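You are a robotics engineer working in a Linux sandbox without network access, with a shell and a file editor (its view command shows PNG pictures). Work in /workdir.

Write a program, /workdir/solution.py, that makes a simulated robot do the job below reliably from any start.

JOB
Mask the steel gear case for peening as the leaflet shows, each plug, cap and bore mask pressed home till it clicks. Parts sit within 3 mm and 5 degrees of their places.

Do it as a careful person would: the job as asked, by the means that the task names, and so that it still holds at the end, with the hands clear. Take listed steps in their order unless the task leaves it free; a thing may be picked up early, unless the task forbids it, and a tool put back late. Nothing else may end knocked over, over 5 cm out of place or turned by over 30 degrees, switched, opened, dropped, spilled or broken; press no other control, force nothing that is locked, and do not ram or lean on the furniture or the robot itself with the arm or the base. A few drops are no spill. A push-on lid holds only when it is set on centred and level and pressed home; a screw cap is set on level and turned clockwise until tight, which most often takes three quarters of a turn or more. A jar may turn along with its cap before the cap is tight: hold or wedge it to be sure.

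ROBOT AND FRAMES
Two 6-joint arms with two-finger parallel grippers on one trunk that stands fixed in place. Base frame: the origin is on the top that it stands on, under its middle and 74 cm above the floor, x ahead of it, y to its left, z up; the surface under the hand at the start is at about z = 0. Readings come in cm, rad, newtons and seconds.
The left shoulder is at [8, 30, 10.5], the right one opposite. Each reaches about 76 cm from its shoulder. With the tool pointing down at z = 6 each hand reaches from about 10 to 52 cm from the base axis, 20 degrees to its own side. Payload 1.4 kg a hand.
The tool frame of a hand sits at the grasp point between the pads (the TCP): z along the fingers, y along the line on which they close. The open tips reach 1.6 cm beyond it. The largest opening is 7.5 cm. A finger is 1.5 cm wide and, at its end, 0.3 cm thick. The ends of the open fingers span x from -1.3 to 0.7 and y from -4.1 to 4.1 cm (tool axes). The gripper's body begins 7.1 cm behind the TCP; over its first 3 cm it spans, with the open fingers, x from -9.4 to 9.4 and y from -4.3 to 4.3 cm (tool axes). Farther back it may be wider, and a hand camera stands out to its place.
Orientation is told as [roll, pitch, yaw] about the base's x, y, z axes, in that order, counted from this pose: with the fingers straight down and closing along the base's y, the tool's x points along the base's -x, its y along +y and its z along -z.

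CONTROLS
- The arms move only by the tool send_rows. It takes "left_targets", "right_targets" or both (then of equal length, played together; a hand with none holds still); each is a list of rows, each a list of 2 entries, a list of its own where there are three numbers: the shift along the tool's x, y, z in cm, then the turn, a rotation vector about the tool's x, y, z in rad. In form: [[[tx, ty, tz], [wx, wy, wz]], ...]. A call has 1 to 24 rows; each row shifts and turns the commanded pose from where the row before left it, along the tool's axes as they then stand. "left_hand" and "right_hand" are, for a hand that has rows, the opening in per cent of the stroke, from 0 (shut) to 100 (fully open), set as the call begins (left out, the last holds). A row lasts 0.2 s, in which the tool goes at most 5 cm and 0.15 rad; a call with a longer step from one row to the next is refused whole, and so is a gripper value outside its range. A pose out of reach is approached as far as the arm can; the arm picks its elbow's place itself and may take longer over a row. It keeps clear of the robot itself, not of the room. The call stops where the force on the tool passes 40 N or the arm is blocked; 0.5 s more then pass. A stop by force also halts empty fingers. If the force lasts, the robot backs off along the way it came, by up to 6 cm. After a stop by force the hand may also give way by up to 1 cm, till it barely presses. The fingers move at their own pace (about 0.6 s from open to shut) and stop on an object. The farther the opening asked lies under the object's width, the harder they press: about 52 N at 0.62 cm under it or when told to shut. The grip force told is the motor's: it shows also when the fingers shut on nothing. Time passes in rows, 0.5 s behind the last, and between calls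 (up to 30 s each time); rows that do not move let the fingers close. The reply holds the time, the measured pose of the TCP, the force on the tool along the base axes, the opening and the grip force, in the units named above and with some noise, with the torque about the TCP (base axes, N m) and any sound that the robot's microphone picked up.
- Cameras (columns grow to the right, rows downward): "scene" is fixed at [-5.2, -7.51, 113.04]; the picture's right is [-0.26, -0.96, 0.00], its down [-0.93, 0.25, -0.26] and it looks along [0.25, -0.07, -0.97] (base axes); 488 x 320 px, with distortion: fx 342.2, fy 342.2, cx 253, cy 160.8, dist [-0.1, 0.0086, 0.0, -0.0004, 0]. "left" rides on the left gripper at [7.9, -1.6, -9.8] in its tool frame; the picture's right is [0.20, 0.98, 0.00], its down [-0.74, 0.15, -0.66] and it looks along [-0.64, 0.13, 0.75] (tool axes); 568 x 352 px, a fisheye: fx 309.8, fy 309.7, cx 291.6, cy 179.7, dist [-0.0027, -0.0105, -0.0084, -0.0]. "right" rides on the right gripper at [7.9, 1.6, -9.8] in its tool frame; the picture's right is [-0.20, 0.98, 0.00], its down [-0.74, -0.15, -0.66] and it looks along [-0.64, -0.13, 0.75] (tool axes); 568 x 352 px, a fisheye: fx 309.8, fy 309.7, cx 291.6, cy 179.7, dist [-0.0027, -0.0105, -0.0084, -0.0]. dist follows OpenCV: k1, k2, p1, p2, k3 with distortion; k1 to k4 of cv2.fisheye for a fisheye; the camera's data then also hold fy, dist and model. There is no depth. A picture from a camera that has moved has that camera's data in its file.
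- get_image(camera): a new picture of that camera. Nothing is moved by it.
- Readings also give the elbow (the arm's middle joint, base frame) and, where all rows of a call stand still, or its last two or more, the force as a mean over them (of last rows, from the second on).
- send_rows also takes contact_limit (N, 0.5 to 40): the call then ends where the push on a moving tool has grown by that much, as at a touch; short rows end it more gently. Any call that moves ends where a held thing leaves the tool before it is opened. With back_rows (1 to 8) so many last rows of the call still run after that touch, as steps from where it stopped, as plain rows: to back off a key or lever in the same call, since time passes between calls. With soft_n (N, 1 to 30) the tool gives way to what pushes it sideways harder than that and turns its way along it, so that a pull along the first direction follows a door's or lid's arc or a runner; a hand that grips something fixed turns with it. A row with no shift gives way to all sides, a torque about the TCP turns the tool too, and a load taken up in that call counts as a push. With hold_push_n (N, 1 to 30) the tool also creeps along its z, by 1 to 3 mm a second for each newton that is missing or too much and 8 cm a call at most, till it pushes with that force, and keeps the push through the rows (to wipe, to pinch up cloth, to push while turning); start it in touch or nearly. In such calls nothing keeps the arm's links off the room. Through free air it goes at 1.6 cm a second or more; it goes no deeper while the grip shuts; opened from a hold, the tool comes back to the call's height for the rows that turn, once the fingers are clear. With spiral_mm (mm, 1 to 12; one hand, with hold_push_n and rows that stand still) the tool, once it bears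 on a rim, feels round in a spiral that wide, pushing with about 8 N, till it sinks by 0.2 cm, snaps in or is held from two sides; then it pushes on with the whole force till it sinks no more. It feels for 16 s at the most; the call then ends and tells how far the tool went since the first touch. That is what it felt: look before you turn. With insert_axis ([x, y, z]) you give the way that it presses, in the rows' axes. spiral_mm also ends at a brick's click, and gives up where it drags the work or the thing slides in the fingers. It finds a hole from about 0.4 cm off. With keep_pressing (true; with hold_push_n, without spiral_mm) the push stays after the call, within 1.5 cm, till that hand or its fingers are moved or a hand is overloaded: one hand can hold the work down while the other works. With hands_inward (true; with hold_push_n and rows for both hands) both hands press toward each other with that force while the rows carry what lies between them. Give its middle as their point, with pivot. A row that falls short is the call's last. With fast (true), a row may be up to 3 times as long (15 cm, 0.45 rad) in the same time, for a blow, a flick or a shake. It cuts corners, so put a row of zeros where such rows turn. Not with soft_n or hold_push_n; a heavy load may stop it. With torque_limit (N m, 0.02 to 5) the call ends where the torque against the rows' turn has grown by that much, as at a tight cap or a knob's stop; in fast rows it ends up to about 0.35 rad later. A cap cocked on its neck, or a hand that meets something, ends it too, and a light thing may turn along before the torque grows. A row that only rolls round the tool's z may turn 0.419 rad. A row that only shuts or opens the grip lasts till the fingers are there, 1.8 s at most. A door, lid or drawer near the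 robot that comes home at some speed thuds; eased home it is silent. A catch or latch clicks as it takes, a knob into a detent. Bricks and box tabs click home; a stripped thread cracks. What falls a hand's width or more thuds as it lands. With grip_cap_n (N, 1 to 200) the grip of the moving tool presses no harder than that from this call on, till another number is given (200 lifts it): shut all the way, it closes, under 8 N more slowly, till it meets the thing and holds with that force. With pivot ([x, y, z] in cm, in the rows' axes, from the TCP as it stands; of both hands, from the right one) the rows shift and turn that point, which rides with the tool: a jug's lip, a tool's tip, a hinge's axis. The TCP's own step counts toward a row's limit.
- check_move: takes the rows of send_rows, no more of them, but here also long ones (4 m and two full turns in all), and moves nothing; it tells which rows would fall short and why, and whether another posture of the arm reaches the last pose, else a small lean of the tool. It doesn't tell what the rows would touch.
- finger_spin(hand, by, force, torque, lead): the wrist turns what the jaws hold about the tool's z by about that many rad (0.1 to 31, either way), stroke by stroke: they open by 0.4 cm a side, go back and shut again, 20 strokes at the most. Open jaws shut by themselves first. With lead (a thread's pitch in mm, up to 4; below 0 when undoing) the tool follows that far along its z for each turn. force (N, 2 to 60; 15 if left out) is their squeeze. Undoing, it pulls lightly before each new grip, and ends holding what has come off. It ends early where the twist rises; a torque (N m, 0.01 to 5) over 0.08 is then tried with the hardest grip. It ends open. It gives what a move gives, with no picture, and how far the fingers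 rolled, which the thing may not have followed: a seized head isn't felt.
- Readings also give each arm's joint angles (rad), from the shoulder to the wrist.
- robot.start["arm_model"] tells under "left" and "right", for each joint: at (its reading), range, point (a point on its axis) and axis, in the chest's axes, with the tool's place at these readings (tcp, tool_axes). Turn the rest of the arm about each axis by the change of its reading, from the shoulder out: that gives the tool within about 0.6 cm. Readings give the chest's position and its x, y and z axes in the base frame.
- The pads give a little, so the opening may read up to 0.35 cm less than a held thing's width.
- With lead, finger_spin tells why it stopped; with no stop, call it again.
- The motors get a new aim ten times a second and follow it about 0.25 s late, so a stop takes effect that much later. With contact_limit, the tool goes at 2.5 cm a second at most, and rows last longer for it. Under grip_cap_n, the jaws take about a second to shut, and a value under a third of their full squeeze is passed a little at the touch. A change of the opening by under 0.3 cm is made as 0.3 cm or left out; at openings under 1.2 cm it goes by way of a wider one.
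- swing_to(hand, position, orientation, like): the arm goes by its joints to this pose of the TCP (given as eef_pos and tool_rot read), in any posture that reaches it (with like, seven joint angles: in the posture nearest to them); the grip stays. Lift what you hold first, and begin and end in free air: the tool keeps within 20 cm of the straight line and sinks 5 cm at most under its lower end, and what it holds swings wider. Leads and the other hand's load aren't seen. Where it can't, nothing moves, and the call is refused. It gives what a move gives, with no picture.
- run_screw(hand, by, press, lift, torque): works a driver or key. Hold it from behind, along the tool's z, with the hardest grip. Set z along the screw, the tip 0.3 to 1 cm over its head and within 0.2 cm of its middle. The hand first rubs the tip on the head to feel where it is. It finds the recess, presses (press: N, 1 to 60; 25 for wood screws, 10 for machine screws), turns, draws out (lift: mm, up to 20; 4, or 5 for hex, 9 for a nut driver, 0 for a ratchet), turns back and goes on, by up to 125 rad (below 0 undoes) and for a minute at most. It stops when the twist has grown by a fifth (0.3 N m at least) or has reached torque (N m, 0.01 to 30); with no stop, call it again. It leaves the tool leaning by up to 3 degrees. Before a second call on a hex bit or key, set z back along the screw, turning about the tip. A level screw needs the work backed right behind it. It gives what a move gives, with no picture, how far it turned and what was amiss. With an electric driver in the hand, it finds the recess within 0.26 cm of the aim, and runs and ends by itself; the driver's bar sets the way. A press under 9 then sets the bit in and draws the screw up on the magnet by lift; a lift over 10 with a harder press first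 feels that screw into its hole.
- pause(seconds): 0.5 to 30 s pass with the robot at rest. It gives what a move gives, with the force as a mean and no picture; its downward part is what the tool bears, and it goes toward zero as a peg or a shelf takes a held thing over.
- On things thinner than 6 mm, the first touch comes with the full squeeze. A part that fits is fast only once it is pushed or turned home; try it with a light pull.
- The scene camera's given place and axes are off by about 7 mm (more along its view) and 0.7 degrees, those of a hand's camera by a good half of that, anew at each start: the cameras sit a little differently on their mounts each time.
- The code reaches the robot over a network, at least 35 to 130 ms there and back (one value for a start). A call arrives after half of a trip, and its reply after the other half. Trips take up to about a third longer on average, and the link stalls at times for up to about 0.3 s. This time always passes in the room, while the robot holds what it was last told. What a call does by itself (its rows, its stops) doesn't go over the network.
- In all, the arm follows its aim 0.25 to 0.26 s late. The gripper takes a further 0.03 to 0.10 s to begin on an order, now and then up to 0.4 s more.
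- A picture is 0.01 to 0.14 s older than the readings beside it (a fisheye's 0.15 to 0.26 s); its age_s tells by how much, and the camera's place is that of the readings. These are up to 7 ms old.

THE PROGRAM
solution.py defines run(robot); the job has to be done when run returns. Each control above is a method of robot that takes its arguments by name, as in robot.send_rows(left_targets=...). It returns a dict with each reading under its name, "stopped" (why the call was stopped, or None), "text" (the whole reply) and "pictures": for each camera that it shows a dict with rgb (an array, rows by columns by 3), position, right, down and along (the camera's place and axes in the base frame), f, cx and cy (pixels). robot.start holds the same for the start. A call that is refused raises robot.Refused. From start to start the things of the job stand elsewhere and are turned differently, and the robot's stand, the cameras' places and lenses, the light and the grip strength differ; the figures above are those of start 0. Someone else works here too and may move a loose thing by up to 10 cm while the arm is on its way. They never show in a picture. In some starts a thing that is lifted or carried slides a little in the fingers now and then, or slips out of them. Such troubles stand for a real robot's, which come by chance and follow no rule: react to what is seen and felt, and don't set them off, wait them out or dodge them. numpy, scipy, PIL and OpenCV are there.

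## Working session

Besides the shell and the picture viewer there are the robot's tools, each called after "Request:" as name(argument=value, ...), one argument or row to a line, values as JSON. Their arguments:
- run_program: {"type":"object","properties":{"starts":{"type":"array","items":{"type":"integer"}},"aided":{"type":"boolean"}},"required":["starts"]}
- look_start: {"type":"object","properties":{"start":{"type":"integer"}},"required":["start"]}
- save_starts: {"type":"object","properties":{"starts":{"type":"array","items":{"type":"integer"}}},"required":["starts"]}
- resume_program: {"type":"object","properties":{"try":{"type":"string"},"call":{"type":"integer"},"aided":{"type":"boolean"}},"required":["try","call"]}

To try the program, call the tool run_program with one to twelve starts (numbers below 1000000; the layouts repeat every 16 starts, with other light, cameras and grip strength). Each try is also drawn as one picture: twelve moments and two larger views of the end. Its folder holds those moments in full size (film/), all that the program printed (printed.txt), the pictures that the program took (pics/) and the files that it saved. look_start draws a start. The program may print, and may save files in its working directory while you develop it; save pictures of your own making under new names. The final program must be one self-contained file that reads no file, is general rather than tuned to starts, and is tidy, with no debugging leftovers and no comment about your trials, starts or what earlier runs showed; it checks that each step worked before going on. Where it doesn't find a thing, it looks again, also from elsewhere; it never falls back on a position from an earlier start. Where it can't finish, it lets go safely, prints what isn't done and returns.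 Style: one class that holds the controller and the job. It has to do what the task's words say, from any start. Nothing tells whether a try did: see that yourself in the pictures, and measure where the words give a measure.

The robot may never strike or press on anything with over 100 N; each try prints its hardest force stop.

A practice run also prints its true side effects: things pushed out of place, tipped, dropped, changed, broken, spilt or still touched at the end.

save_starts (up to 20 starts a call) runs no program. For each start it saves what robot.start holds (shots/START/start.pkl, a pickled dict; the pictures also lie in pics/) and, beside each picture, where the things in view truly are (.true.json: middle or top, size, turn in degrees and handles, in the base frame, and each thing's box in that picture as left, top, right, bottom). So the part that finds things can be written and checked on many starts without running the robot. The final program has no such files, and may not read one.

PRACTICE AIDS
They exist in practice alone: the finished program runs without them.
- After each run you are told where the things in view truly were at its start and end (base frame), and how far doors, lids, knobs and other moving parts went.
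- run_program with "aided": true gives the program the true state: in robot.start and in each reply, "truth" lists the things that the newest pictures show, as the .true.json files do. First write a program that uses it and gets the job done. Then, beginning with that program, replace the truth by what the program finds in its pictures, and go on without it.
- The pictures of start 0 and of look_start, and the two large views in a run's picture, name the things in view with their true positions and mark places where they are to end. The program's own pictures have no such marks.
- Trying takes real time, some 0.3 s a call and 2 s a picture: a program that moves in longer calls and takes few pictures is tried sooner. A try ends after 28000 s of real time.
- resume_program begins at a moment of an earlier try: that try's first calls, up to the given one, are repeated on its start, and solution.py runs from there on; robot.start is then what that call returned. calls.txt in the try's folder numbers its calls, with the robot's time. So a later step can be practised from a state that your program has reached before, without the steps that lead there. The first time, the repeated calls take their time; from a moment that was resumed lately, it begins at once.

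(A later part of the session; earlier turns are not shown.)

View /workdir/tmp/a.png

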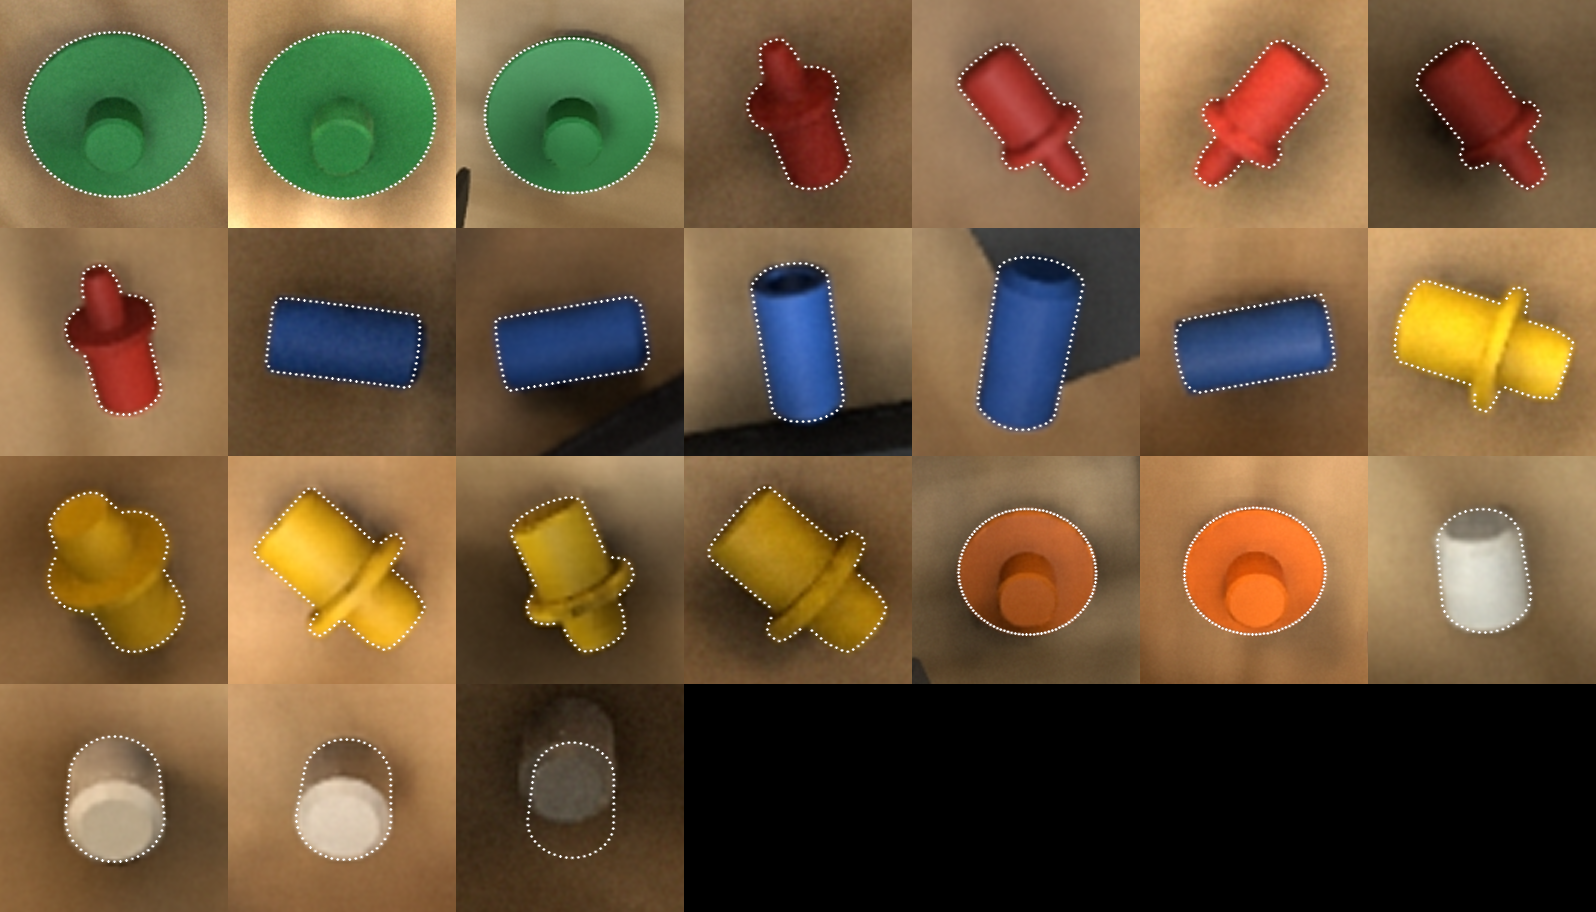

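```bash
cd /workdir; ls; cat src/a_geom.py src/b_things.py src/c_vision.py
```

```text
aik.py
base_exp.py
cal1.py
cal2.py
cam.py
casefit.py
core.py
dat.py
findcase.py
fing.py
kin.py
mont.py
pics
prof.py
runs
shots
solution.py
src
start0
tmp
"""Masks the steel gear case for peening, in the order of the leaflet.

Lengths are in cm, angles in rad. A pose is a 4 x 4 matrix. A part's own frame has its
origin in the middle of the end that goes in first, and its z axis toward its head.
"""
from itertools import product
from types import SimpleNamespace

import cv2
import numpy as np
from scipy.ndimage import map_coordinates
from scipy.spatial.transform import Rotation

# ---------------------------------------------------------------- the robot

SIDE = {"left": 1, "right": -1}
OTHER = {"left": "right", "right": "left"}
DOWN = np.diag([-1.0, 1.0, -1.0])
UP = np.array([0.0, 0.0, 1.0])
STROKE = 7.5
JOINT_LOW = np.array([-2.4, -1.53, 0.5, -1.53, -1.53, -2.05])
JOINT_HIGH = np.array([2.4, 2.05, 3.0, 1.53, 1.53, 2.05])
# The outline of a finger as its hand's camera sees it: x, way out from the pad, z.
FINGER_OUTLINE = np.array([[-3.496, 0.03, -2.603], [-1.46, -0.105, -0.353], [-0.203, -0.115, 1.007],
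                           [0.788, -0.108, 1.026], [0.87, 0.129, 1.002], [0.867, 0.601, -1.639],
                           [0.865, 1.797, -4.5]])
TIP = 1.3


def turn(vector):
    return Rotation.from_rotvec(vector).as_matrix()


def unit(vector):
    vector = np.asarray(vector, float)
    return vector / (np.linalg.norm(vector, axis=-1, keepdims=True) + 1e-12)


def pose(position=(0, 0, 0), axes=np.eye(3)):
    position, axes = np.asarray(position, float), np.asarray(axes, float)
    result = np.zeros(np.broadcast_shapes(position.shape[:-1], axes.shape[:-2]) + (4, 4))
    result[..., :3, :3], result[..., :3, 3], result[..., 3, 3] = axes, position, 1
    return result


def axes_from(z, x):
    """Right-handed axes with this z and with x as near as can be to the one given."""
    z = unit(z)
    y = unit(np.cross(z, x))
    return np.stack([np.cross(y, z), y, z], -1)


def nudge(step):
    return pose(step[..., :3], turn(step[..., 3:]))


def step_between(start, end):
    """The shift and turn, in the axes of start, that lead from start to end."""
    change = np.linalg.inv(start) @ end
    return np.concatenate([change[..., :3, 3], Rotation.from_matrix(change[..., :3, :3]).as_rotvec()], -1)


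def shifted(start, shift):
    return pose(shift) @ start


def carry(frame, points):
    return np.asarray(points, float) @ np.swapaxes(frame[..., :3, :3], -1, -2) + frame[..., None, :3, 3]


def arm_shape(side, joints):
    """The tool's pose, and the places of shoulder, elbow and wrist, at these joint angles."""
    swing, shoulder, elbow, pitch, sway, roll = np.moveaxis(joints, -1, 0)
    zero = np.zeros_like(swing)
    out = np.stack([np.cos(swing), np.sin(swing), zero], -1)
    across = np.stack([-np.sin(swing), np.cos(swing), zero], -1)

    def link(angle):
        return out * np.sin(angle)[..., None] + UP * np.cos(angle)[..., None]

    total = shoulder + elbow + pitch
    at_shoulder = np.array([6.0, 30.0 * side, 10.49]) + 2 * out
    at_elbow = at_shoulder + 26.4 * link(shoulder)
    at_wrist = at_elbow + 25.224 * link(shoulder + elbow - 0.2402)
    z = link(total) * np.cos(sway)[..., None] + across * np.sin(sway)[..., None]
    plain = link(total + np.pi / 2)
    x = plain * np.cos(roll)[..., None] + np.cross(z, plain) * np.sin(roll)[..., None]
    tcp = at_wrist + 7.4 * link(total) + 16.63 * z + 4.4 * x
    return pose(tcp, np.stack([x, np.cross(z, x), z], -1)), at_shoulder, at_elbow, at_wrist


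def joints_for(side, tool):
    """The joint angles for a tool pose; out of reach, the elbow's angle comes out below zero."""
    x, z = tool[..., :3, 0], tool[..., :3, 2]
    hub = tool[..., :3, 3] - 16.63 * z - 4.4 * x - [6.0, 30.0 * side, 10.49]
    swing = np.arctan2(hub[..., 1], hub[..., 0])
    cos, sin = np.cos(swing), np.sin(swing)
    lean = np.arctan2(z[..., 0] * cos + z[..., 1] * sin, -z[..., 2])
    out = np.hypot(hub[..., 0], hub[..., 1]) - 2 - 7.4 * np.sin(lean)
    high = hub[..., 2] + 7.4 * np.cos(lean)
    fold = (out ** 2 + high ** 2 - 26.4 ** 2 - 25.224 ** 2) / (2 * 26.4 * 25.224)
    bend = np.arccos(np.clip(fold, -1, 1))
    shoulder = np.arctan2(out, high) - np.arctan2(25.224 * np.sin(bend), 26.4 + 25.224 * np.cos(bend))
    elbow = np.where(fold > 1, 1 - fold, bend + 0.2402)
    sway = np.arcsin(np.clip(z[..., 1] * cos - z[..., 0] * sin, -1, 1))
    plain = -np.stack([np.cos(lean) * cos, np.cos(lean) * sin, np.sin(lean)], -1)
    roll = np.arctan2((np.cross(plain, x) * z).sum(-1), (plain * x).sum(-1))
    return np.stack([swing, shoulder, elbow, np.pi - lean - shoulder - elbow, sway, roll], -1)


def joint_room(side, tool):
    """How far the joint nearest to a stop is from it; below zero where the pose is out of reach."""
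    joints = joints_for(side, tool)
    return np.minimum(joints - JOINT_LOW, JOINT_HIGH - joints).min(-1)


def joint_error(side, joints, errors):
    """By how much the joints truly stand beyond their readings: offsets, and sag under the hand's weight."""
    tool, shoulder, elbow, wrist = arm_shape(side, joints)
    weight = tool[..., :3, 3] - 8 * tool[..., :3, 2] - 4 * tool[..., :3, 0]
    out = np.stack([np.cos(joints[..., 0]), np.sin(joints[..., 0]), 0 * joints[..., 0]], -1)
    levers = [((weight - joint) * out).sum(-1) for joint in (shoulder, elbow, wrist)]
    levers.append(-8.6 * np.sin(joints[..., 4]))
    result = errors[..., :6] + 0 * joints
    result[..., 1:5] += errors[..., 6:10] * np.stack(levers, -1) / 30
    return result


# ---------------------------------------------------------------- the case and the parts

BOSS_TOP = 3.0
PLATE = (8.4, 13.6, 1.5)
# By the kind of part that goes there: radius of the boss, radius and height of its hole or pin.
BOSSES = {"green": (3.89, 2.94, 3.0), "orange": (3.09, 2.14, 3.0), "red": (1.04, 0.34, 3.0),
          "yellow": (1.34, 0.64, 3.0), "blue": (1.1, 0.3, 5.0), "white": (1.0, 0.4, 4.1)}
HALF_OF_SEATS = [("blue", 6.4, 11.0), ("red", 6.4, 6.6), ("red", 6.4, 2.2), ("yellow", 6.4, -2.2),
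                 ("red", 6.4, -6.6), ("blue", 6.4, -11.0), ("white", 2.1, -11.6), ("yellow", 2.1, 11.6)]
SEATS = [("green", 0.0, 4.5), ("orange", 0.0, -5.4)] + [
    (kind, sign * x, sign * y) for kind, x, y in HALF_OF_SEATS for sign in (1, -1)]
# Each part is a stack of round pieces, each given by (height, radius) at the corners of its profile.
SHAPES = {
    "green": [[(0, 2.75), (0.3, 2.9), (1.0, 2.9)], [(1.0, 3.5), (1.3, 3.5)], [(1.3, 1.0), (3.2, 1.0), (3.4, 0.9)]],
    "orange": [[(0, 1.95), (0.3, 2.1), (1.0, 2.1)], [(1.0, 2.7), (1.3, 2.7)], [(1.3, 1.0), (3.2, 1.0), (3.4, 0.9)]],
    "red": [[(0, 0.2), (0.3, 0.3), (1.0, 0.3)], [(1.0, 0.8), (1.25, 0.8)], [(1.25, 0.6), (2.7, 0.6), (2.8, 0.5)]],
    "yellow": [[(0, 0.5), (0.3, 0.6), (1.0, 0.6)], [(1.0, 1.1), (1.25, 1.1)], [(1.25, 0.7), (2.7, 0.7), (2.8, 0.6)]],
    "blue": [[(0, 0.7), (2.4, 0.7), (2.6, 0.55)]],
    "white": [[(0, 0.8), (1.6, 0.8), (1.8, 0.65)]],
}


def ring(count):
    angle = np.arange(count) * 2 * np.pi / count
    return np.stack([np.cos(angle), np.sin(angle), 0 * angle], -1)


def case_edges(filled=()):
    """Points on the sharp edges of the case, with the way each edge runs, less those that parts cover."""
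    points, ways = [], []
    for index, (kind, x, y) in enumerate(SEATS):
        outer, inner, top = BOSSES[kind]
        for radius, height in [(outer, BOSS_TOP)] + ([] if index in filled else [(inner, top)]):
            circle = ring(int(10 + 12 * radius))
            points.append(circle * radius + [x, y, height])
            ways.append(np.cross(UP, circle))
    for sign, axis in product((1, -1), (0, 1)):
        run = np.arange(2.4 - PLATE[1 - axis], PLATE[1 - axis] - 2.3, 0.7)
        way = np.eye(3)[1 - axis]
        points.append(run[:, None] * way + np.eye(3)[axis] * sign * PLATE[axis] + UP * PLATE[2])
        ways.append(np.tile(way, (len(run), 1)))
    return np.vstack(points), np.vstack(ways)


def finger_edges(gap):
    """Points on the outline of both fingers in the tool's frame, running clockwise as the camera sees them."""
    points, ways = [], []
    for start, end, count in zip(FINGER_OUTLINE, FINGER_OUTLINE[1:], (12, 10, 6, 2, 12, 12)):
        share = (np.arange(count) + 0.5) / count * 0.84 + 0.08
        points.append(start + share[:, None] * (end - start) + [0, gap / 2, 0])
        ways.append(np.tile(unit(end - start), (count, 1)))
    points, ways = np.vstack(points), np.vstack(ways)
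    return np.vstack([points, points * [1, -1, 1]]), np.vstack([ways, ways * [-1, 1, -1]])


# ---------------------------------------------------------------- pictures

def make_view(picture):
    axes = Rotation.from_matrix(np.array([picture[name] for name in ("right", "down", "along")], float).T)
    return SimpleNamespace(rgb=np.asarray(picture["rgb"]), told=pose(picture["position"], axes.as_matrix()),
                           focal=np.array([picture["f"], picture.get("fy", picture["f"])], float),
                           centre=np.array([picture["cx"], picture["cy"]], float),
                           dist=np.array(picture.get("dist", np.zeros(5)), float),
                           fisheye=picture.get("model") == "fisheye")


def lens_gain(view, square):
    k = view.dist
    if view.fisheye:
        return 1 + square * (k[0] + square * (k[1] + square * (k[2] + square * k[3])))
    return 1 + square * (k[0] + square * (k[1] + square * k[4]))


def pixels(view, points):
    """Where points, given in the camera's frame, show in its picture."""
    off = np.hypot(points[..., 0], points[..., 1]) + 1e-9
    if view.fisheye:
        spread = np.minimum(np.arctan2(off, points[..., 2]), 1.25)
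    else:
        spread = np.minimum(off / np.maximum(points[..., 2], 1e-3), 1.5)
    return points[..., :2] * (spread * lens_gain(view, spread ** 2) / off)[..., None] * view.focal + view.centre


def project(view, points):
    return pixels(view, (np.asarray(points, float) - view.pose[:3, 3]) @ view.pose[:3, :3])


def rays(view, spots):
    """The directions, in the base frame, in which these pixels look."""
    flat = (np.asarray(spots, float) - view.centre) / view.focal
    seen = np.linalg.norm(flat, axis=-1, keepdims=True) + 1e-9
    spread = seen
    for _ in range(8):
        spread = np.minimum(seen / lens_gain(view, spread ** 2), 1.3)
    angle = spread if view.fisheye else np.arctan(spread)
    return np.concatenate([flat / seen * np.sin(angle), np.cos(angle)], -1) @ view.pose[:3, :3].T


def on_level(view, spots, height):
    """Where the rays of these pixels meet a level plane."""
    way = rays(view, spots)
    return view.pose[:3, 3] + way * ((height - view.pose[2, 3]) / np.minimum(way[..., 2], -1e-3))[..., None]


def inside(view, spots, border=0):
    size = np.array(view.rgb.shape[1::-1])
    return ((spots >= border) & (spots <= size - 1 - border)).all(-1)


def sample(image, spots):
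    if image.ndim == 3:
        return np.stack([sample(image[..., channel], spots) for channel in range(image.shape[2])], -1)
    return map_coordinates(image, [spots[..., 1], spots[..., 0]], output=np.float32, order=1, mode="nearest")


def fill_hull(mask, spots, value=1):
    hull = cv2.convexHull(np.round(np.clip(spots, -2000, 2000) * 8).astype(np.int32))
    cv2.fillConvexPoly(mask, hull, value, shift=3)


def grown(mask, by):
    return cv2.dilate(mask.astype(np.uint8), cv2.getStructuringElement(cv2.MORPH_ELLIPSE, (2 * by + 1,) * 2))


def slopes(view, blur):
    grey = cv2.GaussianBlur(np.sqrt(view.rgb.mean(2, dtype=np.float32) + 5), (0, 0), blur)
    return np.dstack([cv2.Sobel(grey, cv2.CV_32F, 1, 0), cv2.Sobel(grey, cv2.CV_32F, 0, 1)]) / 8


def edge_pixels(view, seen, points, ways):
    """Pixels and unit normals of a thing's edge points, for its pose in the camera's frame."""
    spots = pixels(view, carry(seen, points))
    along = unit(pixels(view, carry(seen, points + 0.01 * ways)) - spots)
    return spots, np.stack([along[:, 1], -along[:, 0]], -1)


def edge_match(slope, spots, normals, cap):
    """How much better the picture's edges run along the expected ones than across them, for each point."""
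    column = np.clip(np.round(spots[..., 0]).astype(int), 0, slope.shape[1] - 1)
    row = np.clip(np.round(spots[..., 1]).astype(int), 0, slope.shape[0] - 1)
    right, down = slope[row, column, 0], slope[row, column, 1]
    return (np.minimum(np.abs(right * normals[:, 0] + down * normals[:, 1]), cap)
            - np.minimum(np.abs(right * normals[:, 1] - down * normals[:, 0]), cap))


def fit_edges(view, seen, edges, strength, reaches, stiffness, expected=None):
    """Moves a thing's pose in the camera's frame till its edges lie on those of the picture.

    edges(pose) gives its edge points and their ways, strength(spots, normals, reach) how much of an edge
    shows at pixels along each normal (1 is a clear one). Stiffness holds the pose near the expected one.
    """
    expected = seen if expected is None else expected
    nudges = nudge(np.eye(6) * 1e-4)
    for reach in reaches:
        points, ways = edges(seen)
        spots, normals = edge_pixels(view, seen, points, ways)
        keep = inside(view, spots, 4)
        points, spots, normals = points[keep], spots[keep], normals[keep]
        if len(points) < 8:
            return None
        offsets = np.arange(-reach, reach + 0.01, 0.5)
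        shown = strength(spots[:, None] + normals[:, None] * offsets[:, None], normals[:, None], reach)
        best = (shown * (1 - 0.3 * (offsets / reach) ** 2)).argmax(1)
        middle, rows = np.clip(best, 1, len(offsets) - 2), np.arange(len(best))
        before, peak, after = (shown[rows, middle + k] for k in (-1, 0, 1))
        off = offsets[middle] + np.clip(0.25 * (before - after) / np.minimum(before - 2 * peak + after, -1e-6),
                                        -0.5, 0.5)
        trust = np.where((best == middle) & (peak > 0.2), np.minimum(peak, 1), 0)
        goal = spots + normals * off[:, None]
        for _ in range(4):
            spots = pixels(view, carry(seen, points))
            miss = ((goal - spots) * normals).sum(1)
            rates = ((pixels(view, carry(seen @ nudges, points)) - spots) * normals).sum(-1).T / 1e-4
            weight = trust / (1 + (miss / (0.25 * reach)) ** 2) / (0.4 * reach) ** 2
            firmness, pull = rates.T @ (rates * weight[:, None]), rates.T @ (miss * weight)
            step = np.linalg.solve(firmness + stiffness, pull + stiffness @ step_between(seen, expected))
            seen = seen @ nudge(step)
    hits = (trust > 0) & (np.abs(miss) < 0.9)
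    return SimpleNamespace(seen=seen, firmness=firmness, pull=pull - firmness @ step, hits=int(hits.sum()),
                           share=hits.sum() / max(1, (shown.max(1) >= 0).sum()))


def outline(view, seen, shape):
    """The points of a round part that make its silhouette, running clockwise in the picture."""
    circle, hulls = ring(36), []
    for piece in shape:
        corners = np.vstack([circle * radius + UP * height for height, radius in piece])
        spots = pixels(view, carry(seen, corners))
        order = cv2.convexHull(spots.astype(np.float32), returnPoints=False).ravel()
        hulls.append((corners[order], spots[order]))
    points, ways = [], []
    for corners, spots in hulls:
        corners, spots = np.vstack([corners, corners[:1]]), np.vstack([spots, spots[:1]])
        run = np.r_[0, np.cumsum(np.linalg.norm(np.diff(spots, axis=0), axis=1))]
        marks = np.linspace(0, run[-1], int(np.clip(run[-1] / 2, 8, 110)), endpoint=False)
        piece = np.clip(np.searchsorted(run, marks, side="right") - 1, 0, len(run) - 2)
        way = corners[piece + 1] - corners[piece]
        here = corners[piece] + way * ((marks - run[piece]) / (np.diff(run)[piece] + 1e-9))[:, None]
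        at, free = pixels(view, carry(seen, here)), np.ones(len(here), bool)
        for others, hull in hulls:
            if len(others) != len(corners) - 1 or not np.array_equal(others, corners[:-1]):
                side = unit(np.roll(hull, -1, 0) - hull)
                free &= (((at[:, None] - hull) * side[:, ::-1] * [1, -1]).sum(-1)).max(1) > 1.0
        points.append(here[free])
        ways.append(unit(way[free]))
    return np.vstack(points), np.vstack(ways)


def silhouette(view, place, shape, mask, corner=(0, 0)):
    circle = ring(16)
    for piece in shape:
        corners = np.vstack([circle * radius + UP * height for height, radius in piece])
        fill_hull(mask, project(view, carry(place, corners)) - corner)
    return mask


def ramp(values, zero, one):
    return np.clip((values - zero) / (one - zero), 0, 1)


def add_colours(view):
    """Says for each pixel how much it looks like each kind of part, with the bench's wood as the measure."""
    rgb = cv2.GaussianBlur(view.rgb.astype(np.float32), (0, 0), 0.6) + 1
    hue, depth, light = np.moveaxis(cv2.cvtColor(rgb[::4, ::4] / 256, cv2.COLOR_RGB2HSV), -1, 0)
    wooden = (hue > 22) & (hue < 42) & (depth > 0.3) & (depth < 0.68) & (light > 0.3) & (light < 0.98)
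    if wooden.sum() > 200:
        wood = np.median(rgb[::4, ::4][wooden] / rgb[::4, ::4, 1][wooden][:, None], 0)
        rgb *= (np.array([1.26, 1.0, 0.71]) / wood).astype(np.float32)
    hue, depth, light = np.moveaxis(cv2.cvtColor(rgb / 256, cv2.COLOR_RGB2HSV), -1, 0)
    hue = (hue + 60) % 360 - 60
    lit = ramp(light, 0.08, 0.16)
    view.depth, view.light = depth, light
    view.like = {
        "red": ramp(hue, 19, 14) * ramp(hue, -40, -20) * ramp(depth, 0.45, 0.62) * lit,
        "orange": ramp(hue, 12, 17) * ramp(hue, 32, 28) * ramp(depth, 0.62, 0.76) * lit,
        "yellow": ramp(hue, 33, 38) * ramp(hue, 70, 60) * ramp(depth, 0.52, 0.7) * lit,
        "green": ramp(hue, 75, 100) * ramp(hue, 180, 160) * ramp(depth, 0.2, 0.38) * lit,
        "blue": ramp(hue, 190, 205) * ramp(hue, 260, 240) * ramp(depth, 0.25, 0.45) * ramp(light, 0.05, 0.12),
        "white": ramp(depth, 0.38, 0.26) * ramp(light, 0.2, 0.3),
    }
    view.wood = ramp(hue, 20, 25) * ramp(hue, 44, 39) * ramp(depth, 0.22, 0.3) * ramp(light, 0.16, 0.24)


def part_strength(view, kind, hidden):
    """Edge strength for a part: a change of colour, with the part's own colour on the inner side only."""
    image = cv2.GaussianBlur(np.sqrt(view.rgb.astype(np.float32) + 5), (0, 0), 0.6)

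    def strength(spots, normals, reach):
        change = np.linalg.norm(sample(image, spots + 0.5 * normals) - sample(image, spots - 0.5 * normals), axis=-1)
        inner, outer = sample(view.like[kind], spots - 2 * normals), sample(view.like[kind], spots + 2.5 * normals)
        gate = ramp(inner, 0.1, 0.4) * (ramp(outer, 0.95, 0.6) if kind != "white" else 1)
        covered = sample(hidden, spots[:, spots.shape[1] // 2]) > 0.5
        return np.where(covered[:, None], -1, change * gate / 0.8)

    return strength
```

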